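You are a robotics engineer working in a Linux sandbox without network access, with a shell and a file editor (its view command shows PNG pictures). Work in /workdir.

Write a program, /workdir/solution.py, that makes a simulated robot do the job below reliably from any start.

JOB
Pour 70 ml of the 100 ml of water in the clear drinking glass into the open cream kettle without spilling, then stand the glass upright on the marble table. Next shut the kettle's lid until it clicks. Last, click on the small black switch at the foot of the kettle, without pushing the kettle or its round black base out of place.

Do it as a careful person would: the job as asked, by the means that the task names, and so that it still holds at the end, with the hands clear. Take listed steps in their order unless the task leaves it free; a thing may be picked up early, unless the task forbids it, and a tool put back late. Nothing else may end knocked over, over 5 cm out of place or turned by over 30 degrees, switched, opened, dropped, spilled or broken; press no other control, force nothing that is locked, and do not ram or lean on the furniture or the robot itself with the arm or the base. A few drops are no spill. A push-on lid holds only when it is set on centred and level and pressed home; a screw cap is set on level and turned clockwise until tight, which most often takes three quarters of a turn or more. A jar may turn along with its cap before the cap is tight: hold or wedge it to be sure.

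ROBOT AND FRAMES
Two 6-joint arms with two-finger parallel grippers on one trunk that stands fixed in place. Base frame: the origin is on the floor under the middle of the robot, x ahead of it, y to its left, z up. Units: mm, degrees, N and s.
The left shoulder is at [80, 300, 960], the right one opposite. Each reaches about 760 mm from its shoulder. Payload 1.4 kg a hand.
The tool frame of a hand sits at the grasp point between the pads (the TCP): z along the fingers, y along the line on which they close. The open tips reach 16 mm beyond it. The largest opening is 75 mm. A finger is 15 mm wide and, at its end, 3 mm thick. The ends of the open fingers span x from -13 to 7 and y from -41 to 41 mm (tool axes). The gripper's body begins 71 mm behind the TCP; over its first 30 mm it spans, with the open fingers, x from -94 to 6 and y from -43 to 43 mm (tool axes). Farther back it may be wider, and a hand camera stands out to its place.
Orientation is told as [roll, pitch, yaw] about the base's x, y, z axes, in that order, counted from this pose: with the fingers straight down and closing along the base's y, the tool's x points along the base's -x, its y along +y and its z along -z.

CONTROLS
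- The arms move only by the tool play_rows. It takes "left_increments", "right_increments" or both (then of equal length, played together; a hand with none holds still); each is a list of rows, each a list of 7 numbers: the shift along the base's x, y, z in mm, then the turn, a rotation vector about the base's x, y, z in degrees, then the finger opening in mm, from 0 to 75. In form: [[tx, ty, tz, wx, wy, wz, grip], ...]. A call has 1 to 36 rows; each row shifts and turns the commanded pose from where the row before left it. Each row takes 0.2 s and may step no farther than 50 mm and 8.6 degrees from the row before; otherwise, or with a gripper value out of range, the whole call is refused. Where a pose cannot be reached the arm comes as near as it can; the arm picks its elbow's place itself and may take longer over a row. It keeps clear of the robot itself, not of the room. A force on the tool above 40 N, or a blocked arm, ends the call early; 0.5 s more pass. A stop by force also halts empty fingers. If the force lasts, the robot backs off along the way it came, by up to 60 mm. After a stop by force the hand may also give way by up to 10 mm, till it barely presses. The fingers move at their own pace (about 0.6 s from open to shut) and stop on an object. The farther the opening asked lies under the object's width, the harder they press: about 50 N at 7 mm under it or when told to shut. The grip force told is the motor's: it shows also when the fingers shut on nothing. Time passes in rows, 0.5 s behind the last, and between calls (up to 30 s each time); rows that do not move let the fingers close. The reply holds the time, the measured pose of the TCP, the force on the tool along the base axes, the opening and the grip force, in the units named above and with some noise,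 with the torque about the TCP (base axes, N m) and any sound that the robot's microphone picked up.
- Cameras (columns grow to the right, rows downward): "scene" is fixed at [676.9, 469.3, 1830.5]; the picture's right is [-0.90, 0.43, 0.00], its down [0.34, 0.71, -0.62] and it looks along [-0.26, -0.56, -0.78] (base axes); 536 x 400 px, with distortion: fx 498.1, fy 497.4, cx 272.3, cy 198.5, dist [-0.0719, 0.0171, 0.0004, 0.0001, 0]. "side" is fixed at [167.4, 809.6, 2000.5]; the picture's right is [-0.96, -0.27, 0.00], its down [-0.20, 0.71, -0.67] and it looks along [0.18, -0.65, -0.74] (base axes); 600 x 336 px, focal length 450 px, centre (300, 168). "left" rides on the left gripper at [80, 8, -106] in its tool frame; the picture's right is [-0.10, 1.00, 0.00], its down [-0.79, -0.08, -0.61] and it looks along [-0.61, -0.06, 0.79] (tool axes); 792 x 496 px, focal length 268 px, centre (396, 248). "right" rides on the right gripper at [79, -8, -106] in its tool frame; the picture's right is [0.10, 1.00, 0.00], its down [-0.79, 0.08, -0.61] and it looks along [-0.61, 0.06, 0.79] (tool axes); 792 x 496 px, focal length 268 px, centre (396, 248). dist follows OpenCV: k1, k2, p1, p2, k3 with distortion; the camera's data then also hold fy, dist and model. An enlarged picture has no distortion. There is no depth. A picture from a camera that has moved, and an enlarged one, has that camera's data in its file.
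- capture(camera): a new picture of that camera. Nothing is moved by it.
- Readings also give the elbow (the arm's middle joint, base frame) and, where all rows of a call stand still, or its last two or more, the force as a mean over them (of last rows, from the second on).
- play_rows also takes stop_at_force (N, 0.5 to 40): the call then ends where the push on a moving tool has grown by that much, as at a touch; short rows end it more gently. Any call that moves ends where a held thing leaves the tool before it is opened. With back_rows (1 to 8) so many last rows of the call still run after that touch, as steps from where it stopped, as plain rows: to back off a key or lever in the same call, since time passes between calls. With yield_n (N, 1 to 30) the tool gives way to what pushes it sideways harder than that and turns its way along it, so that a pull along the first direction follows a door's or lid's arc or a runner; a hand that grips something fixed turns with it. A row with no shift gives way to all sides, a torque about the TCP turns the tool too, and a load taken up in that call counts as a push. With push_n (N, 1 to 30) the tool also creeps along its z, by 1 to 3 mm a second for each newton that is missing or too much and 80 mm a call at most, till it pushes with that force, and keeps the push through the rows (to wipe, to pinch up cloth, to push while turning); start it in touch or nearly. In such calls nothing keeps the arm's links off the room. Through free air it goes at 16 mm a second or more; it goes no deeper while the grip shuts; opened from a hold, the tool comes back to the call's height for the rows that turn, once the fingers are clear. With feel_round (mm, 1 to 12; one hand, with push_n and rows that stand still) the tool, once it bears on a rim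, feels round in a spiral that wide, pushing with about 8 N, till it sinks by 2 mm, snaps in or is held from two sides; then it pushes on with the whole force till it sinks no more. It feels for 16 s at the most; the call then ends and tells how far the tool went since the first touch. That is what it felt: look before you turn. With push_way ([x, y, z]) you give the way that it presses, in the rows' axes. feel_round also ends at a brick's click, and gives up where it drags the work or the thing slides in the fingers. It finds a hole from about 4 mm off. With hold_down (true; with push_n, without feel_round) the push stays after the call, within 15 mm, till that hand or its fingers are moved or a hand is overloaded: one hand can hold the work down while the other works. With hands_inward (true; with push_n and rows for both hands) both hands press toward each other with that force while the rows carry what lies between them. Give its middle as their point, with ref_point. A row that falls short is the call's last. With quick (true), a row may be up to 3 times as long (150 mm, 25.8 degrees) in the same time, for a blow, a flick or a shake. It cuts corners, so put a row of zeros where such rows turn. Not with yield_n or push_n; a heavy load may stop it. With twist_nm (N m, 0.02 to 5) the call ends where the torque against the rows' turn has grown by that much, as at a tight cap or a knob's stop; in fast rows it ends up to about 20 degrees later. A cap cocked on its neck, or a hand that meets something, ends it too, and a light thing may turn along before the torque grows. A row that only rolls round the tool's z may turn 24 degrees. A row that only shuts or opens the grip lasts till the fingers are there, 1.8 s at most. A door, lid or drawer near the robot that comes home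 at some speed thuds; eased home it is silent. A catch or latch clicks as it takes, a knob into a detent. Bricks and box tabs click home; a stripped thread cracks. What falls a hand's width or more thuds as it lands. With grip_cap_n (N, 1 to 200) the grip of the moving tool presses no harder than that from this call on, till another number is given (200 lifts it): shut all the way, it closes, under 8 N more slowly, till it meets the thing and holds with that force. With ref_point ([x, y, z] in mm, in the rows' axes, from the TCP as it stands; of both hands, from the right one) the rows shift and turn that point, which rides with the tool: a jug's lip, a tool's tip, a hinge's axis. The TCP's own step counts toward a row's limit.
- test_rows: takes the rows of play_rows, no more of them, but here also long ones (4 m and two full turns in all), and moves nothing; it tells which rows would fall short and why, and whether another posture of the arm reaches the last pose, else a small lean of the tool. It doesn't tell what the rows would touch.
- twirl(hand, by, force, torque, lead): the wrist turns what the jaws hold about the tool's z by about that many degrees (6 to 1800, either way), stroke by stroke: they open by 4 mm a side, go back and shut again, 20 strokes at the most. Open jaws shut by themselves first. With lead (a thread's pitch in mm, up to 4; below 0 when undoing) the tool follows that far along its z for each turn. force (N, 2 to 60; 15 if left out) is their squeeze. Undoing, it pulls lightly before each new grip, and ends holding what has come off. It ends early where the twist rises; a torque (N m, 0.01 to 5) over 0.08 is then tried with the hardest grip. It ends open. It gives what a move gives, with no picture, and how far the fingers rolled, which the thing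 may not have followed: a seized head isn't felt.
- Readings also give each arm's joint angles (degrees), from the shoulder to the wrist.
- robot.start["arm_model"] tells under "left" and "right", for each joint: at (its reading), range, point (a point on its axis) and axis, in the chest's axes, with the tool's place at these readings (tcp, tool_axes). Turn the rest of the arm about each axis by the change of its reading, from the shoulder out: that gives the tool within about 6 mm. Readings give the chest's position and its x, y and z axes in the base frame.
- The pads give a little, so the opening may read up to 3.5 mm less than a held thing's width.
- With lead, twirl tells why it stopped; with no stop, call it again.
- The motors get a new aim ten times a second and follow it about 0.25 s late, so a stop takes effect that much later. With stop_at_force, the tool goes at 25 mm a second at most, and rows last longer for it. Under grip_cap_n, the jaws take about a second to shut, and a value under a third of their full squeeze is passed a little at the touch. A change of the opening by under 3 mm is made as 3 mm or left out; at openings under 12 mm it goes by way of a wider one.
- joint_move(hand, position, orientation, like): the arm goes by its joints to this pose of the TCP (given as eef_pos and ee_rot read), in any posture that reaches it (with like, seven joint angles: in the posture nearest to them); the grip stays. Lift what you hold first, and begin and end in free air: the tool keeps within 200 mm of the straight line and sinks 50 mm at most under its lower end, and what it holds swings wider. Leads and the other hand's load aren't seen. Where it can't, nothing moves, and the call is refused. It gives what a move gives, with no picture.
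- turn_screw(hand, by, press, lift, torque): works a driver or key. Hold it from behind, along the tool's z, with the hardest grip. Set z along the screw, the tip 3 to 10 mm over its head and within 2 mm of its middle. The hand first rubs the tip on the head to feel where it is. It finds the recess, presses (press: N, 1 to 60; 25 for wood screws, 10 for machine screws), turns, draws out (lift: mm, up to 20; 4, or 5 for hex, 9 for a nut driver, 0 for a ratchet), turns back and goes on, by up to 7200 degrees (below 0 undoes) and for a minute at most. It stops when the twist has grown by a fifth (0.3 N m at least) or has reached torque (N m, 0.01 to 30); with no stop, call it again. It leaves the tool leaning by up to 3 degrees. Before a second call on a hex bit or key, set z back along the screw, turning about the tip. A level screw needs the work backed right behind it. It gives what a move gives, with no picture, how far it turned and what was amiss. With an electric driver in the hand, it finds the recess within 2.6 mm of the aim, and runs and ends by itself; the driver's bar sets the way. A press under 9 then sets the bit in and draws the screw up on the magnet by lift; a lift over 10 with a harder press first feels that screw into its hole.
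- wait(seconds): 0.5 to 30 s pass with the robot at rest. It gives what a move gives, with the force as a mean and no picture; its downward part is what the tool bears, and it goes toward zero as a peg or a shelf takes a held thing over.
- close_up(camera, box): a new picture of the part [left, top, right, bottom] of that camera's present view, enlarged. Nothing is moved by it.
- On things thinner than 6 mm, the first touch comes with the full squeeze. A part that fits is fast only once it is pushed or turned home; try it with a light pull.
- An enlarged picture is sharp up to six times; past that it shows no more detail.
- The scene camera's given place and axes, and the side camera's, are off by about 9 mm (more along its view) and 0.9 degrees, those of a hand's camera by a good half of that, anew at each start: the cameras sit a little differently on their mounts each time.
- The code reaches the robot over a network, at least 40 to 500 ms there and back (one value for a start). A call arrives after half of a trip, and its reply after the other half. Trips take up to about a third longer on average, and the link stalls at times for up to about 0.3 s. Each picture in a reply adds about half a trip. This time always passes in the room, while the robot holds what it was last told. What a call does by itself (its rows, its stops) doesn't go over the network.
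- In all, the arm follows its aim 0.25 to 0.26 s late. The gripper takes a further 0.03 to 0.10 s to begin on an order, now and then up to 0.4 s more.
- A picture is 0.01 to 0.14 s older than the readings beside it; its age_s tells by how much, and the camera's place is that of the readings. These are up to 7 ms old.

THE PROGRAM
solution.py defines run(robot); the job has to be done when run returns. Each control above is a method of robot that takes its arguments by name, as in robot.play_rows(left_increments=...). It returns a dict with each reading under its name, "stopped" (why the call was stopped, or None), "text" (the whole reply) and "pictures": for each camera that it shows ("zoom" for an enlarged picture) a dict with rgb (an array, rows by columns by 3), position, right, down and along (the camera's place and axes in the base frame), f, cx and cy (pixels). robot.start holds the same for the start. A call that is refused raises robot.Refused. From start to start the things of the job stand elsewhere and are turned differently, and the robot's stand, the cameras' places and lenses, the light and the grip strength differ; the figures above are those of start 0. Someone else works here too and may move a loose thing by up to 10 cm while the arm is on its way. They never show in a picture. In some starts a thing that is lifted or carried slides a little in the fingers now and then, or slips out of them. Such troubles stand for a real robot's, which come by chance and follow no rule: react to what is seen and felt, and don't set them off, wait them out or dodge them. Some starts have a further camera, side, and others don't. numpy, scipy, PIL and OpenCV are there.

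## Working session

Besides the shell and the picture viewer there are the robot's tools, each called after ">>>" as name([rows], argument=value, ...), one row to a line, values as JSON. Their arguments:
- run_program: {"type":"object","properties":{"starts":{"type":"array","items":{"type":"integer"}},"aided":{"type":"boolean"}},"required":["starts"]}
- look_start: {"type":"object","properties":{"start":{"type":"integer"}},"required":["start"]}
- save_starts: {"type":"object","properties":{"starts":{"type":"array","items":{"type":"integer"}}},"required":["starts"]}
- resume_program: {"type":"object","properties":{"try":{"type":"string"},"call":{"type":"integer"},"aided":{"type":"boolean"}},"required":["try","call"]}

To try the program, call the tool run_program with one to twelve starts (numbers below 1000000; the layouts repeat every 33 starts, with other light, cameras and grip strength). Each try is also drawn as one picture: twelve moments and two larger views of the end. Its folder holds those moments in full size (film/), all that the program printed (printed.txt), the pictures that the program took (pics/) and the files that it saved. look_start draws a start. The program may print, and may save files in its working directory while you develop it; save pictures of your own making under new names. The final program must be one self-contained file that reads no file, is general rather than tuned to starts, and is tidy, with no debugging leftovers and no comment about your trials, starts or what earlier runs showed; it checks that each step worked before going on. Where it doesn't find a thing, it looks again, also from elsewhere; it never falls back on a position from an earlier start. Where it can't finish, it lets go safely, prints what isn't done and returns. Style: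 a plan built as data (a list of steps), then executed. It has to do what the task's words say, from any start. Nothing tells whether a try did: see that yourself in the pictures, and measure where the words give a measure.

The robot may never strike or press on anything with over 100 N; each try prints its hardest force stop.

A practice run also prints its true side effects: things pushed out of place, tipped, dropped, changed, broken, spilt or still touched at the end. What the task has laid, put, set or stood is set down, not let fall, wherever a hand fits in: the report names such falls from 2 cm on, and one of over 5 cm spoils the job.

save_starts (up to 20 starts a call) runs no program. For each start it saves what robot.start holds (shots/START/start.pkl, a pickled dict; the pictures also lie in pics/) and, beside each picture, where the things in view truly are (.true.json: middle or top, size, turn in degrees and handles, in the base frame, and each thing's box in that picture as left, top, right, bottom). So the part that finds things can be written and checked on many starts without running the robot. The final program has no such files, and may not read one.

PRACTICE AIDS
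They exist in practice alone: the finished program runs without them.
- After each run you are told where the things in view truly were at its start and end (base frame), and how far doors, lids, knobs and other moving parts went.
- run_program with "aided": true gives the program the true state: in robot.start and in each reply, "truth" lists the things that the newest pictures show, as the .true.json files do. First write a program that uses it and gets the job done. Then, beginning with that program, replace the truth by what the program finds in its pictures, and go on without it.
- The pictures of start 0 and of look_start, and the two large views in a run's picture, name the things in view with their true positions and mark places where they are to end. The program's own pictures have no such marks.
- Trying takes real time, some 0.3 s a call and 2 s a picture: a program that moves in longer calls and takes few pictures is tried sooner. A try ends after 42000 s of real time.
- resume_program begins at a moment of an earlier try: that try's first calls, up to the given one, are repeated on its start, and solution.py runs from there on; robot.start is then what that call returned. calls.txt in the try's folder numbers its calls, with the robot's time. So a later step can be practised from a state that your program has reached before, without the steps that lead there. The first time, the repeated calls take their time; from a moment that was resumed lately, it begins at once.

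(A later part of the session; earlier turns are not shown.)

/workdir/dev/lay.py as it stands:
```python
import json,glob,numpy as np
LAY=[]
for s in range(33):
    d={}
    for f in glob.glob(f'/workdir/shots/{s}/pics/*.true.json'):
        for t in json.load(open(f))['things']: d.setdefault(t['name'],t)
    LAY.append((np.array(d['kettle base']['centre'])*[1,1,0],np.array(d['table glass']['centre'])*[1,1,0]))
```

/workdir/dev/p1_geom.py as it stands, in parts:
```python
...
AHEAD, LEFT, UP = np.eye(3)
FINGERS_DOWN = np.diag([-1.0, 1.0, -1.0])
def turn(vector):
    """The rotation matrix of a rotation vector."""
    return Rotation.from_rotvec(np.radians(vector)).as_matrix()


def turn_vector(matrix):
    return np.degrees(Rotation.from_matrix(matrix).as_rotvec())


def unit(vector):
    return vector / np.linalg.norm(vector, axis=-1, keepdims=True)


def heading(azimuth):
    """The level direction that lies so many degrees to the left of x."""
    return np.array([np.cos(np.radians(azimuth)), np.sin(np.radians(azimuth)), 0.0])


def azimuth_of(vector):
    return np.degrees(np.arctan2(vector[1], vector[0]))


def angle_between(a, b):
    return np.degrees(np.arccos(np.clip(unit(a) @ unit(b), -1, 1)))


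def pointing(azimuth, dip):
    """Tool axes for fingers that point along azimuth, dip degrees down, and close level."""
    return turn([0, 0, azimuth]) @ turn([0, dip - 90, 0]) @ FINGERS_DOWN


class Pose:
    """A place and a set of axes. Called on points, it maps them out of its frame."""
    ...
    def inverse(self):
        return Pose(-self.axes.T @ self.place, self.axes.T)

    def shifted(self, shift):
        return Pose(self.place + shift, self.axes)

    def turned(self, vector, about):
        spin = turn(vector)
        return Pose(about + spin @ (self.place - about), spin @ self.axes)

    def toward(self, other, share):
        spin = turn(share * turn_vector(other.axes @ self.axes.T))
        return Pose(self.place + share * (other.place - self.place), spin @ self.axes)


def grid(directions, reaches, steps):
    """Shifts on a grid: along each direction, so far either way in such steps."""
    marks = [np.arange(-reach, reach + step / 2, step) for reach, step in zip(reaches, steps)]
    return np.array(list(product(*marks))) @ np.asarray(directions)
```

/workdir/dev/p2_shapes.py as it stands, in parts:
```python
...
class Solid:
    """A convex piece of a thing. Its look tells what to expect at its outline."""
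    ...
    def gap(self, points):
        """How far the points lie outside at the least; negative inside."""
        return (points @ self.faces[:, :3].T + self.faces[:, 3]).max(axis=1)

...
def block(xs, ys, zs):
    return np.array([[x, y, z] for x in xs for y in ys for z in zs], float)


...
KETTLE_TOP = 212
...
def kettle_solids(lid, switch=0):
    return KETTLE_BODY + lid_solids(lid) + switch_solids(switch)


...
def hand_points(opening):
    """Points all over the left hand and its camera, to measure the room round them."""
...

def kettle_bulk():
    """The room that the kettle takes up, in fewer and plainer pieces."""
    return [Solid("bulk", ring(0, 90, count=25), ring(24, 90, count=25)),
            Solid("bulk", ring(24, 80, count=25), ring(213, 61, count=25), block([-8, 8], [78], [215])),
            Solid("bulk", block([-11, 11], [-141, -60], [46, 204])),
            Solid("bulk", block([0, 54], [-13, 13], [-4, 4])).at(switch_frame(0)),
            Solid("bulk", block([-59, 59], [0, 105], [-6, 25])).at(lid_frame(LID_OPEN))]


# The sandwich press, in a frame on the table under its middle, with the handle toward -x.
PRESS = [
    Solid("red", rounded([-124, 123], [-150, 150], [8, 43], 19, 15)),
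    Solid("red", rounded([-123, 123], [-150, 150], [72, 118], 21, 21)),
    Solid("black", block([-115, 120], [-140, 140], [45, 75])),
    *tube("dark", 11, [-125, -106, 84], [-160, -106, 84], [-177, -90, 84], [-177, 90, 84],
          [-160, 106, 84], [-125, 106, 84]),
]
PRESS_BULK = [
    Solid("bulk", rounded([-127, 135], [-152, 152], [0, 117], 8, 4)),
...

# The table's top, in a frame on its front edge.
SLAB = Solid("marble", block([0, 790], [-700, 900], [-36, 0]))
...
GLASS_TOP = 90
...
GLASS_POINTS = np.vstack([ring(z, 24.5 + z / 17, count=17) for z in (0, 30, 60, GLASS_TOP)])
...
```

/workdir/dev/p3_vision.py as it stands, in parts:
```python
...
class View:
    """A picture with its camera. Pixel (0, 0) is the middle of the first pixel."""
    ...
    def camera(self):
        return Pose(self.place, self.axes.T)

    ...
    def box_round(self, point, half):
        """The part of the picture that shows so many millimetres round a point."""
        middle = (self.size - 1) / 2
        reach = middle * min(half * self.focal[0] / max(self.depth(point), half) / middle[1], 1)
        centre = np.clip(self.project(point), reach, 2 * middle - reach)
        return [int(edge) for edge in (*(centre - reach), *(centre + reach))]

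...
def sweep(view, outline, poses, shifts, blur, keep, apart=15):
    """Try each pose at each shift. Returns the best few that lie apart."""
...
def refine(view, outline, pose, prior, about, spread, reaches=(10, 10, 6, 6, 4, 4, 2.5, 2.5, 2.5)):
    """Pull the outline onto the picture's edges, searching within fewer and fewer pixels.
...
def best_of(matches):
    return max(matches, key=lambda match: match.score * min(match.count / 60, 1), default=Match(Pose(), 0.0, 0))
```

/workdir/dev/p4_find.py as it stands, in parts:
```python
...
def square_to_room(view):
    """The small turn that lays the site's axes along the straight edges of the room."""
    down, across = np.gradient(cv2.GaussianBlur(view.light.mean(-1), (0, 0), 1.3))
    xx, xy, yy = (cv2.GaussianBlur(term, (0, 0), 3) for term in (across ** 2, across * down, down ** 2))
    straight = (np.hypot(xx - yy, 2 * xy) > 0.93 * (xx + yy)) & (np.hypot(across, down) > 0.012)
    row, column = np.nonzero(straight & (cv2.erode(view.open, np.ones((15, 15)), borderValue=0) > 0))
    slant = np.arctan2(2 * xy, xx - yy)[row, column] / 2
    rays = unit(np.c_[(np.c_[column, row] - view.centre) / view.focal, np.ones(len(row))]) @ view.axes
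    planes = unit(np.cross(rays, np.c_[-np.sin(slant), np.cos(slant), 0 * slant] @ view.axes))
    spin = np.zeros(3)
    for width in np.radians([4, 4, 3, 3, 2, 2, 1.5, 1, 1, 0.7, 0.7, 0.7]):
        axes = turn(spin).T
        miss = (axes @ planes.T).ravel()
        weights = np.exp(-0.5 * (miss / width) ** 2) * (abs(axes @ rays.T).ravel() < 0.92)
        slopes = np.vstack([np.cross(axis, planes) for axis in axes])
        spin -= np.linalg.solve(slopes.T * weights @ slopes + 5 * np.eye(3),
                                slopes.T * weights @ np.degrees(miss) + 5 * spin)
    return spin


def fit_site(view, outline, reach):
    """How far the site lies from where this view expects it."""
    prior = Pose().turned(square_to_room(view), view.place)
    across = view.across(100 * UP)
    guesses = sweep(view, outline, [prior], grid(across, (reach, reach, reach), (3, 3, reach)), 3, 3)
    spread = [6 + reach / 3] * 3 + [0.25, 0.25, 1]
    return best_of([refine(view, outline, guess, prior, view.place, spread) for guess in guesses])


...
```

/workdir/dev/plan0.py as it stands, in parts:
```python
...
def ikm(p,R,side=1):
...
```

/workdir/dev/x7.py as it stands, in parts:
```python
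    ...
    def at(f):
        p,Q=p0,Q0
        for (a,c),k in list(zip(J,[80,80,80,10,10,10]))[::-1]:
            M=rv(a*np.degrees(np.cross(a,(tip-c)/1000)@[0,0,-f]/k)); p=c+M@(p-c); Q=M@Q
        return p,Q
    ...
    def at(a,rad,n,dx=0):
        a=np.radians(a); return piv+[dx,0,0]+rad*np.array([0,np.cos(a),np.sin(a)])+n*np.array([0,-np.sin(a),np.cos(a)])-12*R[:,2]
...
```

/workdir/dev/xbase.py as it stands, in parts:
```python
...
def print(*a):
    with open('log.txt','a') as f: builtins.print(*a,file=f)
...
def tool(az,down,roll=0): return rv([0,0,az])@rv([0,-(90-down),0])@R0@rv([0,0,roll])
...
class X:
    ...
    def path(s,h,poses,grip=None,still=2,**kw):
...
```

```bash
cd /workdir/dev; export OPENBLAS_NUM_THREADS=1; python3 - <<'E'
s=open('p1_geom.py').read()
s=s.replace('''    def toward(self, other, share):
        spin = turn(share * turn_vector(other.axes @ self.axes.T))
        return Pose(self.place + share * (other.place - self.place), spin @ self.axes)
''','''    def __sub__(self, other):
        """The shift and the turn that lead here from the other pose."""
        return np.r_[self.place - other.place, turn_vector(self.axes @ other.axes.T)]

    def __add__(self, change):
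        return Pose(self.place + change[:3], turn(change[3:]) @ self.axes)


def steps_through(poses, stride):
    """Poses along the straight ways between these, stride mm or a fifth as many degrees apart."""
    steps = []
    for start, end in zip(poses, poses[1:]):
        change = end - start
        count = int(np.ceil(max(np.linalg.norm(change[:3]), 5 * np.linalg.norm(change[3:])) / stride - 1e-6))
        steps += [start + change * (index + 1) / count for index in range(count)]
    return steps or poses[-1:]
''')
open('p1_geom.py','w').write(s)
s=open('p4_find.py').read()
s=s.replace('''    """The small turn that lays the site's axes along the straight edges of the room."""''','''    """The small turn that lays the site's axes along the room's straight edges, and its doubt."""''')
s=s.replace('''        spin -= np.linalg.solve(slopes.T * weights @ slopes + 5 * np.eye(3),
                                slopes.T * weights @ np.degrees(miss) + 5 * spin)
    return spin
''','''        firmness = slopes.T * weights @ slopes + 15 * np.eye(3)
        spin -= np.linalg.solve(firmness, slopes.T * weights @ np.degrees(miss) + 15 * spin)
    return spin, 10 * np.sqrt(np.diag(np.linalg.inv(firmness)))
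''')
s=s.replace('''    prior = Pose().turned(square_to_room(view), view.place)
    across = view.across(100 * UP)
    guesses = sweep(view, outline, [prior], grid(across, (reach, reach, reach), (3, 3, reach)), 3, 3)
    spread = [6 + reach / 3] * 3 + [0.25, 0.25, 1]
    return best_of([refine(view, outline, guess, prior, view.place, spread) for guess in guesses])
''','''    spin, doubt = square_to_room(view)
    prior = Pose().turned(spin, view.place)
    shifts = grid(view.across(100 * UP), (reach, reach, reach), (3, 3, reach))
    guesses = [prior, *sweep(view, outline, [prior], shifts, 3, 3, apart=10)]
    spread = [*[6 + reach / 3] * 3, *(doubt * [1, 1, 3])]
    return best_of([refine(view, outline, guess, prior, view.place, spread) for guess in guesses])
''')
open('p4_find.py','w').write(s)
E
cat > p5_arm.py <<'E'
# ---------------------------------------------------------------- the arms

OPEN, SHUT = 75, 0
SHOULDERS = {"left": np.array([60, 300, 960]), "right": np.array([60, -300, 960])}
UPPER_ARM, FOREARM = 264, 252.2
JOINT_SPRINGS = (80, 80, 80, 10, 10, 10)  # N m a radian, from the shoulder out


class Trouble(Exception):
    """A step has not come out as it should."""


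def linkage(side, tool):
    """The joints' axes and places at a pose in the base frame, and the mm or degrees to spare."""
    wrist, fingers = tool([-43, 0, -167]), tool.axes[:, 2]
    out = heading(azimuth_of(wrist - SHOULDERS[side]))
    across = np.cross(UP, out)
    pitched = unit(fingers - across * (fingers @ across))
    upper, lower = SHOULDERS[side] + 20 * out, wrist - 74 * pitched
    span, way = np.linalg.norm(lower - upper), unit(lower - upper)
    along = (span ** 2 + UPPER_ARM ** 2 - FOREARM ** 2) / (2 * span)
    elbow = upper + along * way + np.sqrt(max(UPPER_ARM ** 2 - along ** 2, 0)) * np.cross(way, across)
    bend = np.degrees(np.arctan2(np.cross(lower - elbow, pitched) @ across, (lower - elbow) @ pitched)) - 14.2
    joints = [(UP, SHOULDERS[side]), (across, upper), (across, elbow), (across, lower),
              (np.cross(pitched, across), wrist), (fingers, wrist)]
    return joints, min(UPPER_ARM + FOREARM - span, 88 - abs(bend), 88 - angle_between(fingers, pitched))


def sprung(side, tool, lift):
    """The command at which the soft joints hold this pose while the fingers push up with lift."""
    command = tool
    for (axis, place), spring in zip(linkage(side, tool)[0][::-1], JOINT_SPRINGS[::-1]):
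        torque = np.cross(tool([0, 0, 10]) - place, lift * UP) @ axis / 1000
        command = command.turned(np.degrees(torque / spring) * axis, place)
    return command


class Arm:
    """An arm with its hand and camera. Its goals are poses of the tool in the site's frame.

    site tells where the site lies by this arm's readings. Each look corrects it, and so it
    takes up the error that the readings have in the present posture.
    """

    def __init__(self, robot, side):
        self.robot, self.side = robot, side
        self.reply = robot.start
        self.site = Pose()
        self.aim = self.command = self.reading()
        self.grip, self.lift, self.clicks = OPEN, 0.0, 0
        self.told_mount = self.reading().inverse() @ View(robot.start["pictures"][side]).camera
        self.mount = None

    def reading(self):
        axes = Rotation.from_euler("xyz", self.reply[self.side + "_ee_rot"], degrees=True).as_matrix()
        return Pose(self.reply[self.side + "_eef_pos"], axes @ FINGERS_DOWN)

    @property
    def pose(self):
        return self.site.inverse() @ self.reading()

    @property
    def goal(self):
        return self.site.inverse() @ self.aim

    @property
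    def opening(self):
        return self.reply[self.side + "_opening"]

    def spare(self, goal, lift=0):
        """How far a goal lies within the arm's reach and the joints' ranges."""
        return linkage(self.side, sprung(self.side, self.site @ goal, lift) if lift else self.site @ goal)[1]

    def send(self, commands, still=1):
        rows = []
        for command in commands:
            change = command - self.command
            count = int(max(np.linalg.norm(change[:3]) / 48, np.linalg.norm(change[3:]) / 8)) + 1
            rows += [[*(change / count).tolist(), self.grip]] * count
            self.command = command
        rows += [[0, 0, 0, 0, 0, 0, self.grip]] * still
        for first in range(0, len(rows), 36):
            self.reply = self.robot.play_rows(**{self.side + "_increments": rows[first:first + 36]})
            self.clicks += any("heard" in line and "click" in line for line in self.reply["text"].splitlines())
            if self.reply["stopped"] or "out of reach" in self.reply["text"]:
                self.aim = self.reading()
                self.command = sprung(self.side, self.aim, self.lift)
                raise Trouble(f"the {self.side} arm stopped: {self.reply['stopped'] or 'out of reach'}")

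    def follow(self, goals, lift=None, trimmed=True, still=1):
        """Pass through the goals, one a row, while the upward push changes evenly to lift."""
        trim = (self.command - sprung(self.side, self.aim, self.lift)) * trimmed
        lifts = np.linspace(self.lift, self.lift if lift is None else lift, len(goals) + 1)[1:]
        self.aim, self.lift = self.site @ goals[-1], lifts[-1]
        self.send([sprung(self.side, self.site @ goal, push) + trim for goal, push in zip(goals, lifts)], still)

    def move(self, *goals, stride=30):
        """Go through free air, and check that nothing has held the hand back."""
        self.follow(steps_through([self.goal, *goals], stride), trimmed=False)
        if np.linalg.norm((self.aim - self.reading())[:3]) > 35:
            raise Trouble(f"something holds the {self.side} hand back")

    def settle(self, goal, within=2.5):
        """Work off what friction and sag leave between the reading and a nearby goal."""
        self.aim = self.site @ goal
        for _ in range(4):
            miss = self.aim - self.reading()
            if np.linalg.norm(miss * [1, 1, 1, 2, 2, 2]) < within:
                return
            self.send(steps_through([self.command, self.command + miss], 10))
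        if np.linalg.norm((self.aim - self.reading())[:3]) > 12:
            raise Trouble(f"the {self.side} hand does not get to its place")

    def set_grip(self, opening):
        self.grip = opening
        self.send([], still=4)

    def view(self, picture=None):
        """A picture of the hand's camera, a new one if none is given, in the site's frame."""
        view = View(picture or self.robot.capture(camera=self.side)["pictures"][self.side])
        view.put(self.site.inverse() @ view.camera @ self.told_mount.inverse() @ (self.mount or self.told_mount))
        return view

    def close_up(self, view, point, half):
        return self.view(self.robot.close_up(camera=self.side, box=view.box_round(point, half))["pictures"]["zoom"])

    def tool_in(self, view):
        return view.camera @ (self.mount or self.told_mount).inverse()
E
cat > t_plan0.py <<'E'
from dv import *
from lay import LAY
from plan0 import ikm,tool as tl
for p,a,d in(([395,67,888],-10,0),([475,153,888],20,10),([600,-50,1150],-30,20)):
    print(ikm(np.array(p,float),tl(a,d)),linkage('left',Pose(p,pointing(a,d)))[1],sprung('left',Pose(p,pointing(a,d)),2.2)-Pose(p,pointing(a,d)))
H=hand_points(75); print(len(H))
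solids=kettle_bulk()+[q.at(Pose([55,355,0])) for q in PRESS_BULK]+[SLAB.at(Pose([-157,0,0]))]
def room(P): return min(s.gap(P).min() for s in solids)
def rate(K,G,az,dip,h):
    g=Pose(G+h*UP,pointing(az,dip)); site=Pose(K+[0,0,860]); path=[g.shifted(-b*g.axes[:,2]) for b in(0,30,60)]
    sp=min(linkage('left',sprung('left',site@g,2.2))[1],linkage('left',site@path[-1])[1])
    return (room(np.vstack([q(H) for q in path])) if sp>1.5 else -99),az,round(sp)
for s,(K,G) in list(enumerate(LAY))+[(-1,(np.array([x,y,0.]),np.array([x+dx,y+dy,0]))) for x,y in((580,18),(580,-82),(680,-82)) for dx,dy in((-105,135),(-105,115))]:
    G=G-K; o=[]
    for dip,h in((0,28),(5,28),(10,28),(15,28),(35,60),(45,60),(55,60),(45,70)):
        o.append('%d/%d: %3.0f az%3d'%(dip,h,*max(rate(K,G,az,dip,h) for az in range(-45,66,5))[:2]))
    print('%2d'%s,K[:2].astype(int),G[:2].astype(int),' | '.join(o))
E
time python3 t_plan0.py
```

```text
(np.float64(341.67764346067986), np.float64(-97.73492107921885), np.float64(40.10562078953642), np.float64(1.0715236174239881e-14)) -9.734921079218836 [ 2.7 -3.3 14.8 -2.8 -2.3  0. ]
(np.float64(271.0316966151356), np.float64(-55.271332895005386), np.float64(55.570997630560576), np.float64(14.90633480209894)) 32.429002369439395 [ 4.7 -2.3 12.8 -1.8 -2.6  0.5]
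(np.float64(-1.3439994089662832), np.float64(43.053701866438374), np.float64(3.556629319222073), np.float64(1.2962830620174053)) -1.1439994089662378 [ 1.4 -0.8 26.2 -2.5 -3.7  0. ]
440
 0 [580 -32] [-66 147] 0/28:  11 az 15 | 5/28:  10 az  5 | 10/28:  13 az 10 | 15/28:  13 az 10 | 35/60:  18 az 40 | 45/60:  17 az 40 | 55/60:  11 az 45 | 45/70:  18 az 45
 1 [680 -82] [-121  149] 0/28:  19 az  0 | 5/28:  20 az 20 | 10/28:  18 az 40 | 15/28:  17 az 40 | 35/60:  44 az 40 | 45/60:  41 az 35 | 55/60:  36 az 20 | 45/70:  42 az 35
 2 [630 -32] [ -3 152] 0/28: -10 az 20 | 5/28:  -9 az  5 | 10/28: -17 az 35 | 15/28: -13 az  0 | 35/60:   3 az 20 | 45/60:   0 az 25 | 55/60:  -6 az  5 | 45/70:   3 az 20
 3 [630 -32] [-55 153] 0/28:   4 az  5 | 5/28:   5 az 10 | 10/28:   4 az  5 | 15/28:   5 az 15 | 35/60:  10 az 45 | 45/60:   7 az 40 | 55/60:  -0 az  0 | 45/70:   7 az 40
 4 [580  18] [-52 141] 0/28:  -6 az 20 | 5/28:   5 az  0 | 10/28:   2 az  0 | 15/28:   7 az  0 | 35/60:  16 az 30 | 45/60:  12 az  5 | 55/60:   9 az 10 | 45/70:  14 az 30
 5 [680 -82] [-113  139] 0/28:  18 az 35 | 5/28:  20 az 20 | 10/28:  18 az 40 | 15/28:  17 az 40 | 35/60:  45 az 20 | 45/60:  44 az 20 | 55/60:  35 az 20 | 45/70:  46 az 25
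 6 [680  18] [-57 144] 0/28:   7 az  0 | 5/28:  10 az  0 | 10/28:   7 az  0 | 15/28:  12 az  5 | 35/60:  15 az 35 | 45/60:  12 az 40 | 55/60:   8 az  5 | 45/70:  14 az 35
 7 [580 -82] [-116  137] 0/28:  18 az 25 | 5/28:  20 az 20 | 10/28:  18 az 35 | 15/28:  17 az 35 | 35/60:  45 az 25 | 45/60:  44 az 20 | 55/60:  43 az 40 | 45/70:  47 az 25
 8 [680 -32] [-127  193] 0/28:  18 az 40 | 5/28:  20 az 20 | 10/28:  18 az 50 | 15/28:  17 az 50 | 35/60:  22 az 55 | 45/60:  15 az 50 | 55/60:  11 az 50 | 45/70:  15 az 50
 9 [630  18] [-58 145] 0/28:   6 az 10 | 5/28:  10 az  0 | 10/28:   8 az  0 | 15/28:  13 az  5 | 35/60:  15 az 35 | 45/60:  13 az 40 | 55/60:  10 az 45 | 45/70:  14 az 40
10 [630 -32] [-81 148] 0/28:  18 az 25 | 5/28:  17 az 20 | 10/28:  18 az 25 | 15/28:  17 az 30 | 35/60:  27 az 40 | 45/60:  28 az 45 | 55/60:  18 az 40 | 45/70:  29 az 45
11 [630 -32] [-85 146] 0/28:  18 az 30 | 5/28:  20 az 20 | 10/28:  18 az 30 | 15/28:  17 az 35 | 35/60:  32 az 40 | 45/60:  30 az 40 | 55/60:  22 az 40 | 45/70:  31 az 40
12 [630  18] [-127  141] 0/28:  18 az 35 | 5/28:  20 az 20 | 10/28:  18 az 50 | 15/28:  17 az 50 | 35/60:  45 az 55 | 45/60:  44 az 55 | 55/60:  43 az 55 | 45/70:  52 az 50
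13 [630 -82] [-76 146] 0/28:  16 az 20 | 5/28:  15 az  5 | 10/28:  15 az  5 | 15/28:  17 az 25 | 35/60:  24 az 40 | 45/60:  20 az 35 | 55/60:  11 az-10 | 45/70:  21 az 35
14 [630 -32] [-111  147] 0/28:  18 az 35 | 5/28:  20 az 20 | 10/28:  18 az 45 | 15/28:  17 az 45 | 35/60:  42 az 45 | 45/60:  43 az 45 | 55/60:  40 az 45 | 45/70:  43 az 45
15 [630 -32] [-63 150] 0/28:  10 az 10 | 5/28:  10 az 15 | 10/28:   9 az 10 | 15/28:   9 az 15 | 35/60:  16 az 45 | 45/60:  15 az 45 | 55/60:   4 az  0 | 45/70:  13 az 40
16 [680 -32] [-123  168] 0/28:  19 az 10 | 5/28:  20 az 20 | 10/28:  18 az 50 | 15/28:  17 az 50 | 35/60:  37 az 50 | 45/60:  29 az 45 | 55/60:  23 az 40 | 45/70:  29 az 45
17 [680 -32] [-77 146] 0/28:  17 az 20 | 5/28:  16 az  0 | 10/28:  16 az 20 | 15/28:  17 az 25 | 35/60:  25 az 40 | 45/60:  21 az 35 | 55/60:  11 az-10 | 45/70:  22 az 35
18 [630 -82] [-57 141] 0/28:   7 az  0 | 5/28:  10 az  0 | 10/28:   7 az  0 | 15/28:  12 az  0 | 35/60:  18 az 30 | 45/60:  12 az 30 | 55/60:  11 az  5 | 45/70:  15 az 30
19 [630 -32] [-126  186] 0/28:  18 az 35 | 5/28:  20 az 20 | 10/28:  18 az 50 | 15/28:  17 az 50 | 35/60:  27 az 55 | 45/60:  23 az 55 | 55/60:  18 az 55 | 45/70:  23 az 55
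20 [680 -32] [-127  199] 0/28:  18 az 45 | 5/28:  20 az 20 | 10/28:  18 az 50 | 15/28:  17 az 55 | 35/60:  19 az 55 | 45/60:  15 az 55 | 55/60:   8 az 50 | 45/70:  11 az 50
21 [580 -32] [-73 147] 0/28:  14 az 20 | 5/28:  14 az  5 | 10/28:  14 az  5 | 15/28:  14 az 25 | 35/60:  21 az 40 | 45/60:  21 az 45 | 55/60:  15 az 45 | 45/70:  22 az 45
22 [580  18] [-67 154] 0/28:   5 az 25 | 5/28:   6 az 10 | 10/28:   6 az 10 | 15/28:   6 az 10 | 35/60:  17 az 50 | 45/60:  18 az 50 | 55/60:  14 az 55 | 45/70:  19 az 50
23 [630  18] [-35 138] 0/28: -10 az 20 | 5/28:  -5 az  0 | 10/28:  -0 az  0 | 15/28:  -8 az  5 | 35/60:  13 az  5 | 45/60:   7 az 15 | 55/60:   6 az 15 | 45/70:   7 az  0
24 [580 -82] [-63 135] 0/28:  13 az  0 | 5/28:  10 az  5 | 10/28:  13 az  0 | 15/28:  16 az  5 | 35/60:  21 az 25 | 45/60:  19 az  0 | 55/60:  14 az 20 | 45/70:  19 az  0
25 [630 -82] [-84 142] 0/28:  18 az 25 | 5/28:  20 az 20 | 10/28:  18 az 25 | 15/28:  17 az 30 | 35/60:  30 az 40 | 45/60:  28 az 35 | 55/60:  16 az-15 | 45/70:  29 az 35
26 [630 -82] [-120  145] 0/28:  19 az  5 | 5/28:  20 az 20 | 10/28:  18 az 40 | 15/28:  17 az 40 | 35/60:  45 az 40 | 45/60:  44 az 40 | 55/60:  41 az 35 | 45/70:  45 az 40
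27 [630 -32] [-125  211] 0/28:  18 az 40 | 5/28:  20 az 40 | 10/28:  18 az 40 | 15/28:  17 az 45 | 35/60:  11 az 55 | 45/60:   9 az 55 | 55/60:   3 az 50 | 45/70:   9 az 55
28 [630 -32] [-34 157] 0/28: -10 az 20 | 5/28:  -6 az  0 | 10/28:  -3 az  5 | 15/28:  -8 az  5 | 35/60:   3 az 40 | 45/60:  -1 az 40 | 55/60:  -7 az 10 | 45/70:  -0 az 35
29 [630 -82] [-67 153] 0/28:   7 az 10 | 5/28:   7 az 10 | 10/28:   7 az 10 | 15/28:   7 az 10 | 35/60:  13 az 40 | 45/60:   9 az 35 | 55/60:   3 az -5 | 45/70:  10 az 35
30 [630 -32] [-40 153] 0/28: -10 az 20 | 5/28:  -1 az  0 | 10/28:   1 az 10 | 15/28:  -5 az  0 | 35/60:   7 az 40 | 45/60:   2 az 40 | 55/60:  -3 az 10 | 45/70:   4 az 35
31 [680 -82] [-110  143] 0/28:  18 az 35 | 5/28:  20 az 20 | 10/28:  18 az 40 | 15/28:  17 az 40 | 35/60:  43 az 30 | 45/60:  41 az 30 | 55/60:  30 az 20 | 45/70:  44 az 30
32 [630 -32] [-47 143] 0/28:  -3 az  0 | 5/28:  -0 az  0 | 10/28:   1 az  5 | 15/28:   2 az  0 | 35/60:  14 az 30 | 45/60:  10 az  5 | 55/60:   7 az 10 | 45/70:  13 az 30
-1 [580  18] [-105  135] 0/28:  18 az 35 | 5/28:  20 az 20 | 10/28:  18 az 45 | 15/28:  17 az 50 | 35/60:  38 az 25 | 45/60:  38 az 25 | 55/60:  37 az 35 | 45/70:  41 az 40
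-1 [580  18] [-105  115] 0/28:  18 az 30 | 5/28:  20 az 20 | 10/28:  18 az 35 | 15/28:  17 az 40 | 35/60:  37 az-25 | 45/60:  38 az-30 | 55/60:  37 az-25 | 45/70:  41 az-25
-1 [580 -82] [-105  135] 0/28:  18 az 25 | 5/28:  20 az 20 | 10/28:  18 az 35 | 15/28:  17 az 40 | 35/60:  38 az 25 | 45/60:  38 az 25 | 55/60:  37 az 35 | 45/70:  41 az 40
-1 [580 -82] [-105  115] 0/28:  18 az 25 | 5/28:  20 az 20 | 10/28:  18 az 35 | 15/28:  17 az 35 | 35/60:  37 az-25 | 45/60:  38 az-30 | 55/60:  37 az-25 | 45/70:  41 az-25
-1 [680 -82] [-105  135] 0/28:  18 az 35 | 5/28:  20 az 20 | 10/28:  18 az 40 | 15/28:  17 az 40 | 35/60:  38 az 25 | 45/60:  38 az 25 | 55/60:  29 az 15 | 45/70:  39 az 25
-1 [680 -82] [-105  115] 0/28:  18 az 35 | 5/28:  20 az 20 | 10/28:  18 az 35 | 15/28:  17 az 35 | 35/60:  37 az-25 | 45/60:  38 az-30 | 55/60:  37 az-25 | 45/70:  41 az-25
real	0m18.326s
user	0m12.795s
sys	0m5.436s
```

```bash
cd /workdir/dev; export OPENBLAS_NUM_THREADS=1; ls p*_*.py; python3 - <<'E'
import re
s=open('p2_shapes.py').read()
a=s.index('def kettle_bulk():'); b=s.index('# The sandwich press')
s=s[:a]+s[b:]
a=s.index('PRESS_BULK = ['); b=s.index("# The table's top")
s=s[:a]+'\n'+s[b:]
s=s.replace('''    Solid("black", block([-115, 120], [-140, 140], [45, 75])),
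''','''    Solid("black", block([-115, 120], [-140, 140], [45, 75])),
    Solid("vague", block([-138, -120], [-122, -102], [14, 42])),
''')
open('p2_shapes.py','w').write(s)
E
cat > p6_plan.py <<'E'
# ---------------------------------------------------------------- choosing poses

GLASS_WEIGHT, WATER_WEIGHT = 1.2, 0.0098
RUN_IN = 60
DETOURS = [(0, 0, 0), (0, 0, 60), (-70, 0, 0), (-70, 0, 70), (0, 0, 150), (-120, 0, 150)]


@dataclass(frozen=True)
class Grasp:
    """How the fingers take the glass: their dip, the height on its axis and their opening."""
    dip: float
    height: float
    opening: float


POURING_GRASPS = [Grasp(0, 28, OPEN), Grasp(6, 28, OPEN)]
FETCHING_GRASPS = [Grasp(dip, height, 70) for dip in (25, 33, 41) for height in (50, 62)]


def gaps(points, poses, solids):
    """How far each of the points, carried through the poses, stays from the solids."""
    swept = np.vstack([pose(points) for pose in poses])
    return np.min([solid.gap(swept) for solid in solids], axis=0)


def crowding(room):
    """A cost that grows fast as anything comes near."""
    return np.exp(-room / 6).sum()


def backed(tool, distance=RUN_IN):
    return tool.shifted(-distance * tool.axes[:, 2])


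def choose_grasp(arm, place, grasps, solids, least):
    """The roomiest way to take a glass that stands at a place: its grasp and the tool's pose.

    None if no way within the arm's reach leaves the least room.
    """
    options = []
    for grasp, azimuth in product(grasps, range(-40, 61, 5)):
        tool = Pose(place + grasp.height * UP, pointing(azimuth, grasp.dip))
        if min(arm.spare(tool, 2.5), arm.spare(backed(tool))) > 2:
            room = gaps(hand_points(grasp.opening), [backed(tool, back) for back in (0, 20, 40, RUN_IN)], solids)
            if room.min() > least:
                options.append((crowding(room) * (1 + (azimuth / 100) ** 2 + grasp.dip / 12), grasp, tool))
    return min(options, key=lambda option: option[0])[1:] if options else None


def choose_route(arm, goal, points, solids):
    """The poses of a short way to the goal that keeps these points of the hand off the solids."""
    def cost(route):
        steps = steps_through([arm.goal, *route], 25)
        short = sum(arm.spare(step, arm.lift) < 1 for step in steps)
        return len(steps) + 50 * short + crowding(gaps(points, steps, solids))

    return min(([arm.goal.shifted(leave), goal.shifted(arrive), goal] for leave, arrive in product(DETOURS, repeat=2)),
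               key=cost)


def squared(held):
    """The glass's pose in the tool, spun about its own axis until its x runs along the fingers."""
    forward = unit(np.cross(LEFT, held.axes[:, 2]))
    return Pose(held.place, np.array([forward, np.cross(held.axes[:, 2], forward), held.axes[:, 2]]).T)


class Pouring:
    """The tool's poses that tilt the held glass to the right, with its lip low over the mouth.

    The glass also tilts somewhat away from the hand, so that what runs down its side drips
    off the fingertips, over the mouth. The reach sets how much.
    """
    TILTS = (0, 15, 30, 45, 55, 65, 80)

    def __init__(self, arm, held, solids):
        self.held = held
        self.bearing = azimuth_of(arm.site.axes.T @ (arm.site.place - SHOULDERS[arm.side]))
        points = np.vstack([hand_points(54), held(GLASS_POINTS)])
        for self.sideways in (70, 74, 78, 83, 90):
            self.heights = [next((height for height in range(30, 150, 3)
                                  if gaps(points, [self.tool(tilt, height)], solids).min() > 14), 150)
                            for tilt in self.TILTS]
            if min(arm.spare(self.tool(tilt), arm.lift) for tilt in self.TILTS) > 4:
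                return
        raise Trouble("the kettle's mouth is out of reach")

    def tool(self, tilt, height=None):
        height = np.interp(tilt, self.TILTS, self.heights) if height is None else height
        axes = turn(tilt * np.cross(UP, heading(self.bearing - self.sideways))) @ turn(self.bearing * UP)
        lip = 28.5 * heading(-self.sideways) + GLASS_TOP * UP
        return Pose([-10, 8, KETTLE_TOP + height] - axes @ lip, axes) @ self.held.inverse()

    def between(self, first, last, step):
        return [self.tool(tilt) for tilt in np.linspace(first, last, int(abs(last - first) / step) + 2)[1:]]
E
cat > t_plan0.py <<'E'
from dv import *
from lay import LAY
import time,functools
hand_points=functools.cache(hand_points)
class R: start=start(0)
arm=Arm(R,'left')
solids=kettle_solids(82)+[q.at(Pose([55,355,0])) for q in PRESS]+[SLAB.at(Pose([-157,0,0]))]
def show(r):
    if r is None: return '-'
    g,t=r; rm=[gaps(hand_points(g.opening),[backed(t,b) for b in(0,20,40,60)],S).min() for S in(solids[:15],solids[15:-1],solids[-1:])]
    return 'dip %d h %d az %.0f room %s'%(g.dip,g.height,azimuth_of(t.axes[:,2]),np.round(rm))
for s,(K,G) in list(enumerate(LAY))+[(-1,(np.array([x,y,0.]),np.array([x+dx,y+dy,0]))) for x,y in((580,18),(580,-82),(680,-82)) for dx,dy in((-105,135),)]:
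    G=G-K; arm.site=Pose(K+[0,0,860]); t0=time.time()
    a=choose_grasp(arm,G,POURING_GRASPS,solids,14); b=None if a else choose_grasp(arm,G,FETCHING_GRASPS,solids,-5)
    print('%2d'%s,K[:2].astype(int),G[:2].astype(int),show(a),show(b),round(time.time()-t0,1))
arm.lift=2.2
for x in(580,630,680):
  for y in(-82,18):
    for dip,h in((0,28),(6,28),(0,36)):
        arm.site=Pose([x,y,860]); held=Pose([0,0,h],pointing(0,dip)).inverse(); t0=time.time()
        try: P=Pouring(arm,held,solids); print(x,y,dip,h,P.sideways,round(P.bearing),P.heights,[round(arm.spare(P.tool(t),2.2)) for t in P.TILTS],round(time.time()-t0,1))
        except Trouble as e: print(x,y,dip,e)
E
time python3 t_plan0.py
```

```text
p1_geom.py
p2_shapes.py
p3_vision.py
p4_find.py
p5_arm.py
 0 [580 -32] [-66 147] - dip 25 h 62 az 25 room [32. 26. 27.] 0.9
 1 [680 -82] [-121  149] dip 6 h 28 az 0 room [61. 38. 19.] - 0.2
 2 [630 -32] [ -3 152] - dip 25 h 62 az 15 room [15. 11. 18.] 0.9
 3 [630 -32] [-55 153] - dip 25 h 62 az 30 room [29. 19. 21.] 0.9
 4 [580  18] [-52 141] - dip 25 h 62 az 15 room [25. 23. 27.] 1.0
 5 [680 -82] [-113  139] dip 6 h 28 az 5 room [47. 39. 19.] - 0.2
 6 [680  18] [-57 144] - dip 25 h 62 az 20 room [28. 22. 27.] 1.0
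 7 [580 -82] [-116  137] dip 6 h 28 az 0 room [49. 39. 19.] - 0.1
 8 [680 -32] [-127  193] dip 6 h 28 az 10 room [95. 25. 19.] - 0.2
 9 [630  18] [-58 145] - dip 25 h 62 az 20 room [29. 22. 27.] 1.0
10 [630 -32] [-81 148] dip 6 h 28 az 15 room [36. 23. 19.] - 0.2
11 [630 -32] [-85 146] dip 6 h 28 az 10 room [36. 25. 19.] - 0.2
12 [630  18] [-127  141] dip 6 h 28 az 0 room [60. 46. 19.] - 0.2
13 [630 -82] [-76 146] dip 6 h 28 az 15 room [31. 22. 17.] - 0.2
14 [630 -32] [-111  147] dip 6 h 28 az 5 room [52. 37. 19.] - 0.2
15 [630 -32] [-63 150] - dip 25 h 62 az 30 room [32. 23. 27.] 0.9
16 [680 -32] [-123  168] dip 6 h 28 az 0 room [77. 24. 19.] - 0.2
17 [680 -32] [-77 146] dip 6 h 28 az 15 room [32. 22. 18.] - 0.2
18 [630 -82] [-57 141] - dip 25 h 62 az 15 room [25. 24. 27.] 0.9
19 [630 -32] [-126  186] dip 6 h 28 az 5 room [92. 25. 19.] - 0.2
20 [680 -32] [-127  199] dip 6 h 28 az 10 room [100.  20.  19.] - 0.2
21 [580 -32] [-73 147] dip 6 h 28 az 5 room [31. 18. 17.] - 0.2
22 [580  18] [-67 154] - dip 25 h 62 az 35 room [33. 19. 26.] 1.0
23 [630  18] [-35 138] - dip 25 h 62 az 5 room [23. 24. 21.] 1.0
24 [580 -82] [-63 135] - dip 25 h 62 az 10 room [25. 30. 27.] 0.9
25 [630 -82] [-84 142] dip 6 h 28 az 5 room [32. 27. 19.] - 0.2
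26 [630 -82] [-120  145] dip 6 h 28 az 0 room [57. 42. 19.] - 0.2
27 [630 -32] [-125  211] dip 6 h 28 az 20 room [101.  20.  19.] - 0.2
28 [630 -32] [-34 157] - dip 25 h 62 az 30 room [20.  8. 18.] 1.0
29 [630 -82] [-67 153] - dip 25 h 62 az 35 room [32. 20. 26.] 0.9
30 [630 -32] [-40 153] - dip 25 h 62 az 25 room [25. 12. 18.] 0.9
31 [680 -82] [-110  143] dip 6 h 28 az 5 room [48. 36. 19.] - 0.2
32 [630 -32] [-47 143] - dip 25 h 62 az 15 room [25. 20. 27.] 0.9
-1 [580  18] [-105  135] dip 6 h 28 az 0 room [40. 40. 19.] - 0.1
-1 [580 -82] [-105  135] dip 6 h 28 az 0 room [40. 40. 19.] - 0.2
-1 [680 -82] [-105  135] dip 6 h 28 az 0 room [40. 40. 19.] - 0.2
580 -82 0 28 70 -36 [108, 102, 93, 78, 66, 54, 36] [62, 72, 76, 67, 62, 58, 53] 0.1
580 -82 6 28 70 -36 [108, 102, 93, 78, 66, 54, 36] [74, 69, 57, 49, 45, 43, 41] 0.1
580 -82 0 36 70 -36 [108, 102, 93, 78, 66, 54, 33] [64, 74, 71, 62, 57, 54, 51] 0.1
580 18 0 28 70 -28 [108, 102, 93, 78, 66, 54, 36] [58, 68, 78, 85, 81, 77, 70] 0.1
580 18 6 28 70 -28 [108, 102, 93, 78, 66, 54, 36] [70, 80, 85, 79, 75, 70, 62] 0.1
580 18 0 36 70 -28 [108, 102, 93, 78, 66, 54, 33] [60, 70, 79, 84, 80, 76, 69] 0.1
630 -82 0 28 70 -34 [108, 102, 93, 78, 66, 54, 36] [64, 53, 42, 33, 28, 24, 19] 0.1
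630 -82 6 28 70 -34 [108, 102, 93, 78, 66, 54, 36] [47, 35, 23, 15, 12, 9, 7] 0.1
630 -82 0 36 70 -34 [108, 102, 93, 78, 66, 54, 33] [60, 49, 37, 28, 24, 20, 17] 0.1
630 18 0 28 70 -26 [108, 102, 93, 78, 66, 54, 36] [61, 71, 81, 74, 69, 65, 61] 0.1
630 18 6 28 70 -26 [108, 102, 93, 78, 66, 54, 36] [73, 76, 64, 56, 52, 50, 48] 0.1
630 18 0 36 70 -26 [108, 102, 93, 78, 66, 54, 33] [63, 73, 78, 69, 65, 61, 59] 0.1
680 -82 0 28 78 -32 [108, 102, 93, 78, 66, 54, 39] [23, 17, 11, 8, 7, 7, 6] 0.4
680 -82 6 the kettle's mouth is out of reach
680 -82 0 36 78 -32 [108, 102, 93, 78, 66, 54, 36] [20, 13, 8, 5, 4, 4, 5] 0.4
680 18 0 28 70 -24 [108, 102, 93, 78, 66, 54, 36] [67, 57, 46, 37, 32, 28, 23] 0.1
680 18 6 28 70 -24 [108, 102, 93, 78, 66, 54, 36] [51, 39, 27, 19, 16, 13, 11] 0.1
680 18 0 36 70 -24 [108, 102, 93, 78, 66, 54, 33] [64, 53, 41, 32, 28, 24, 21] 0.1
real	0m22.107s
user	0m21.936s
sys	0m0.076s
```

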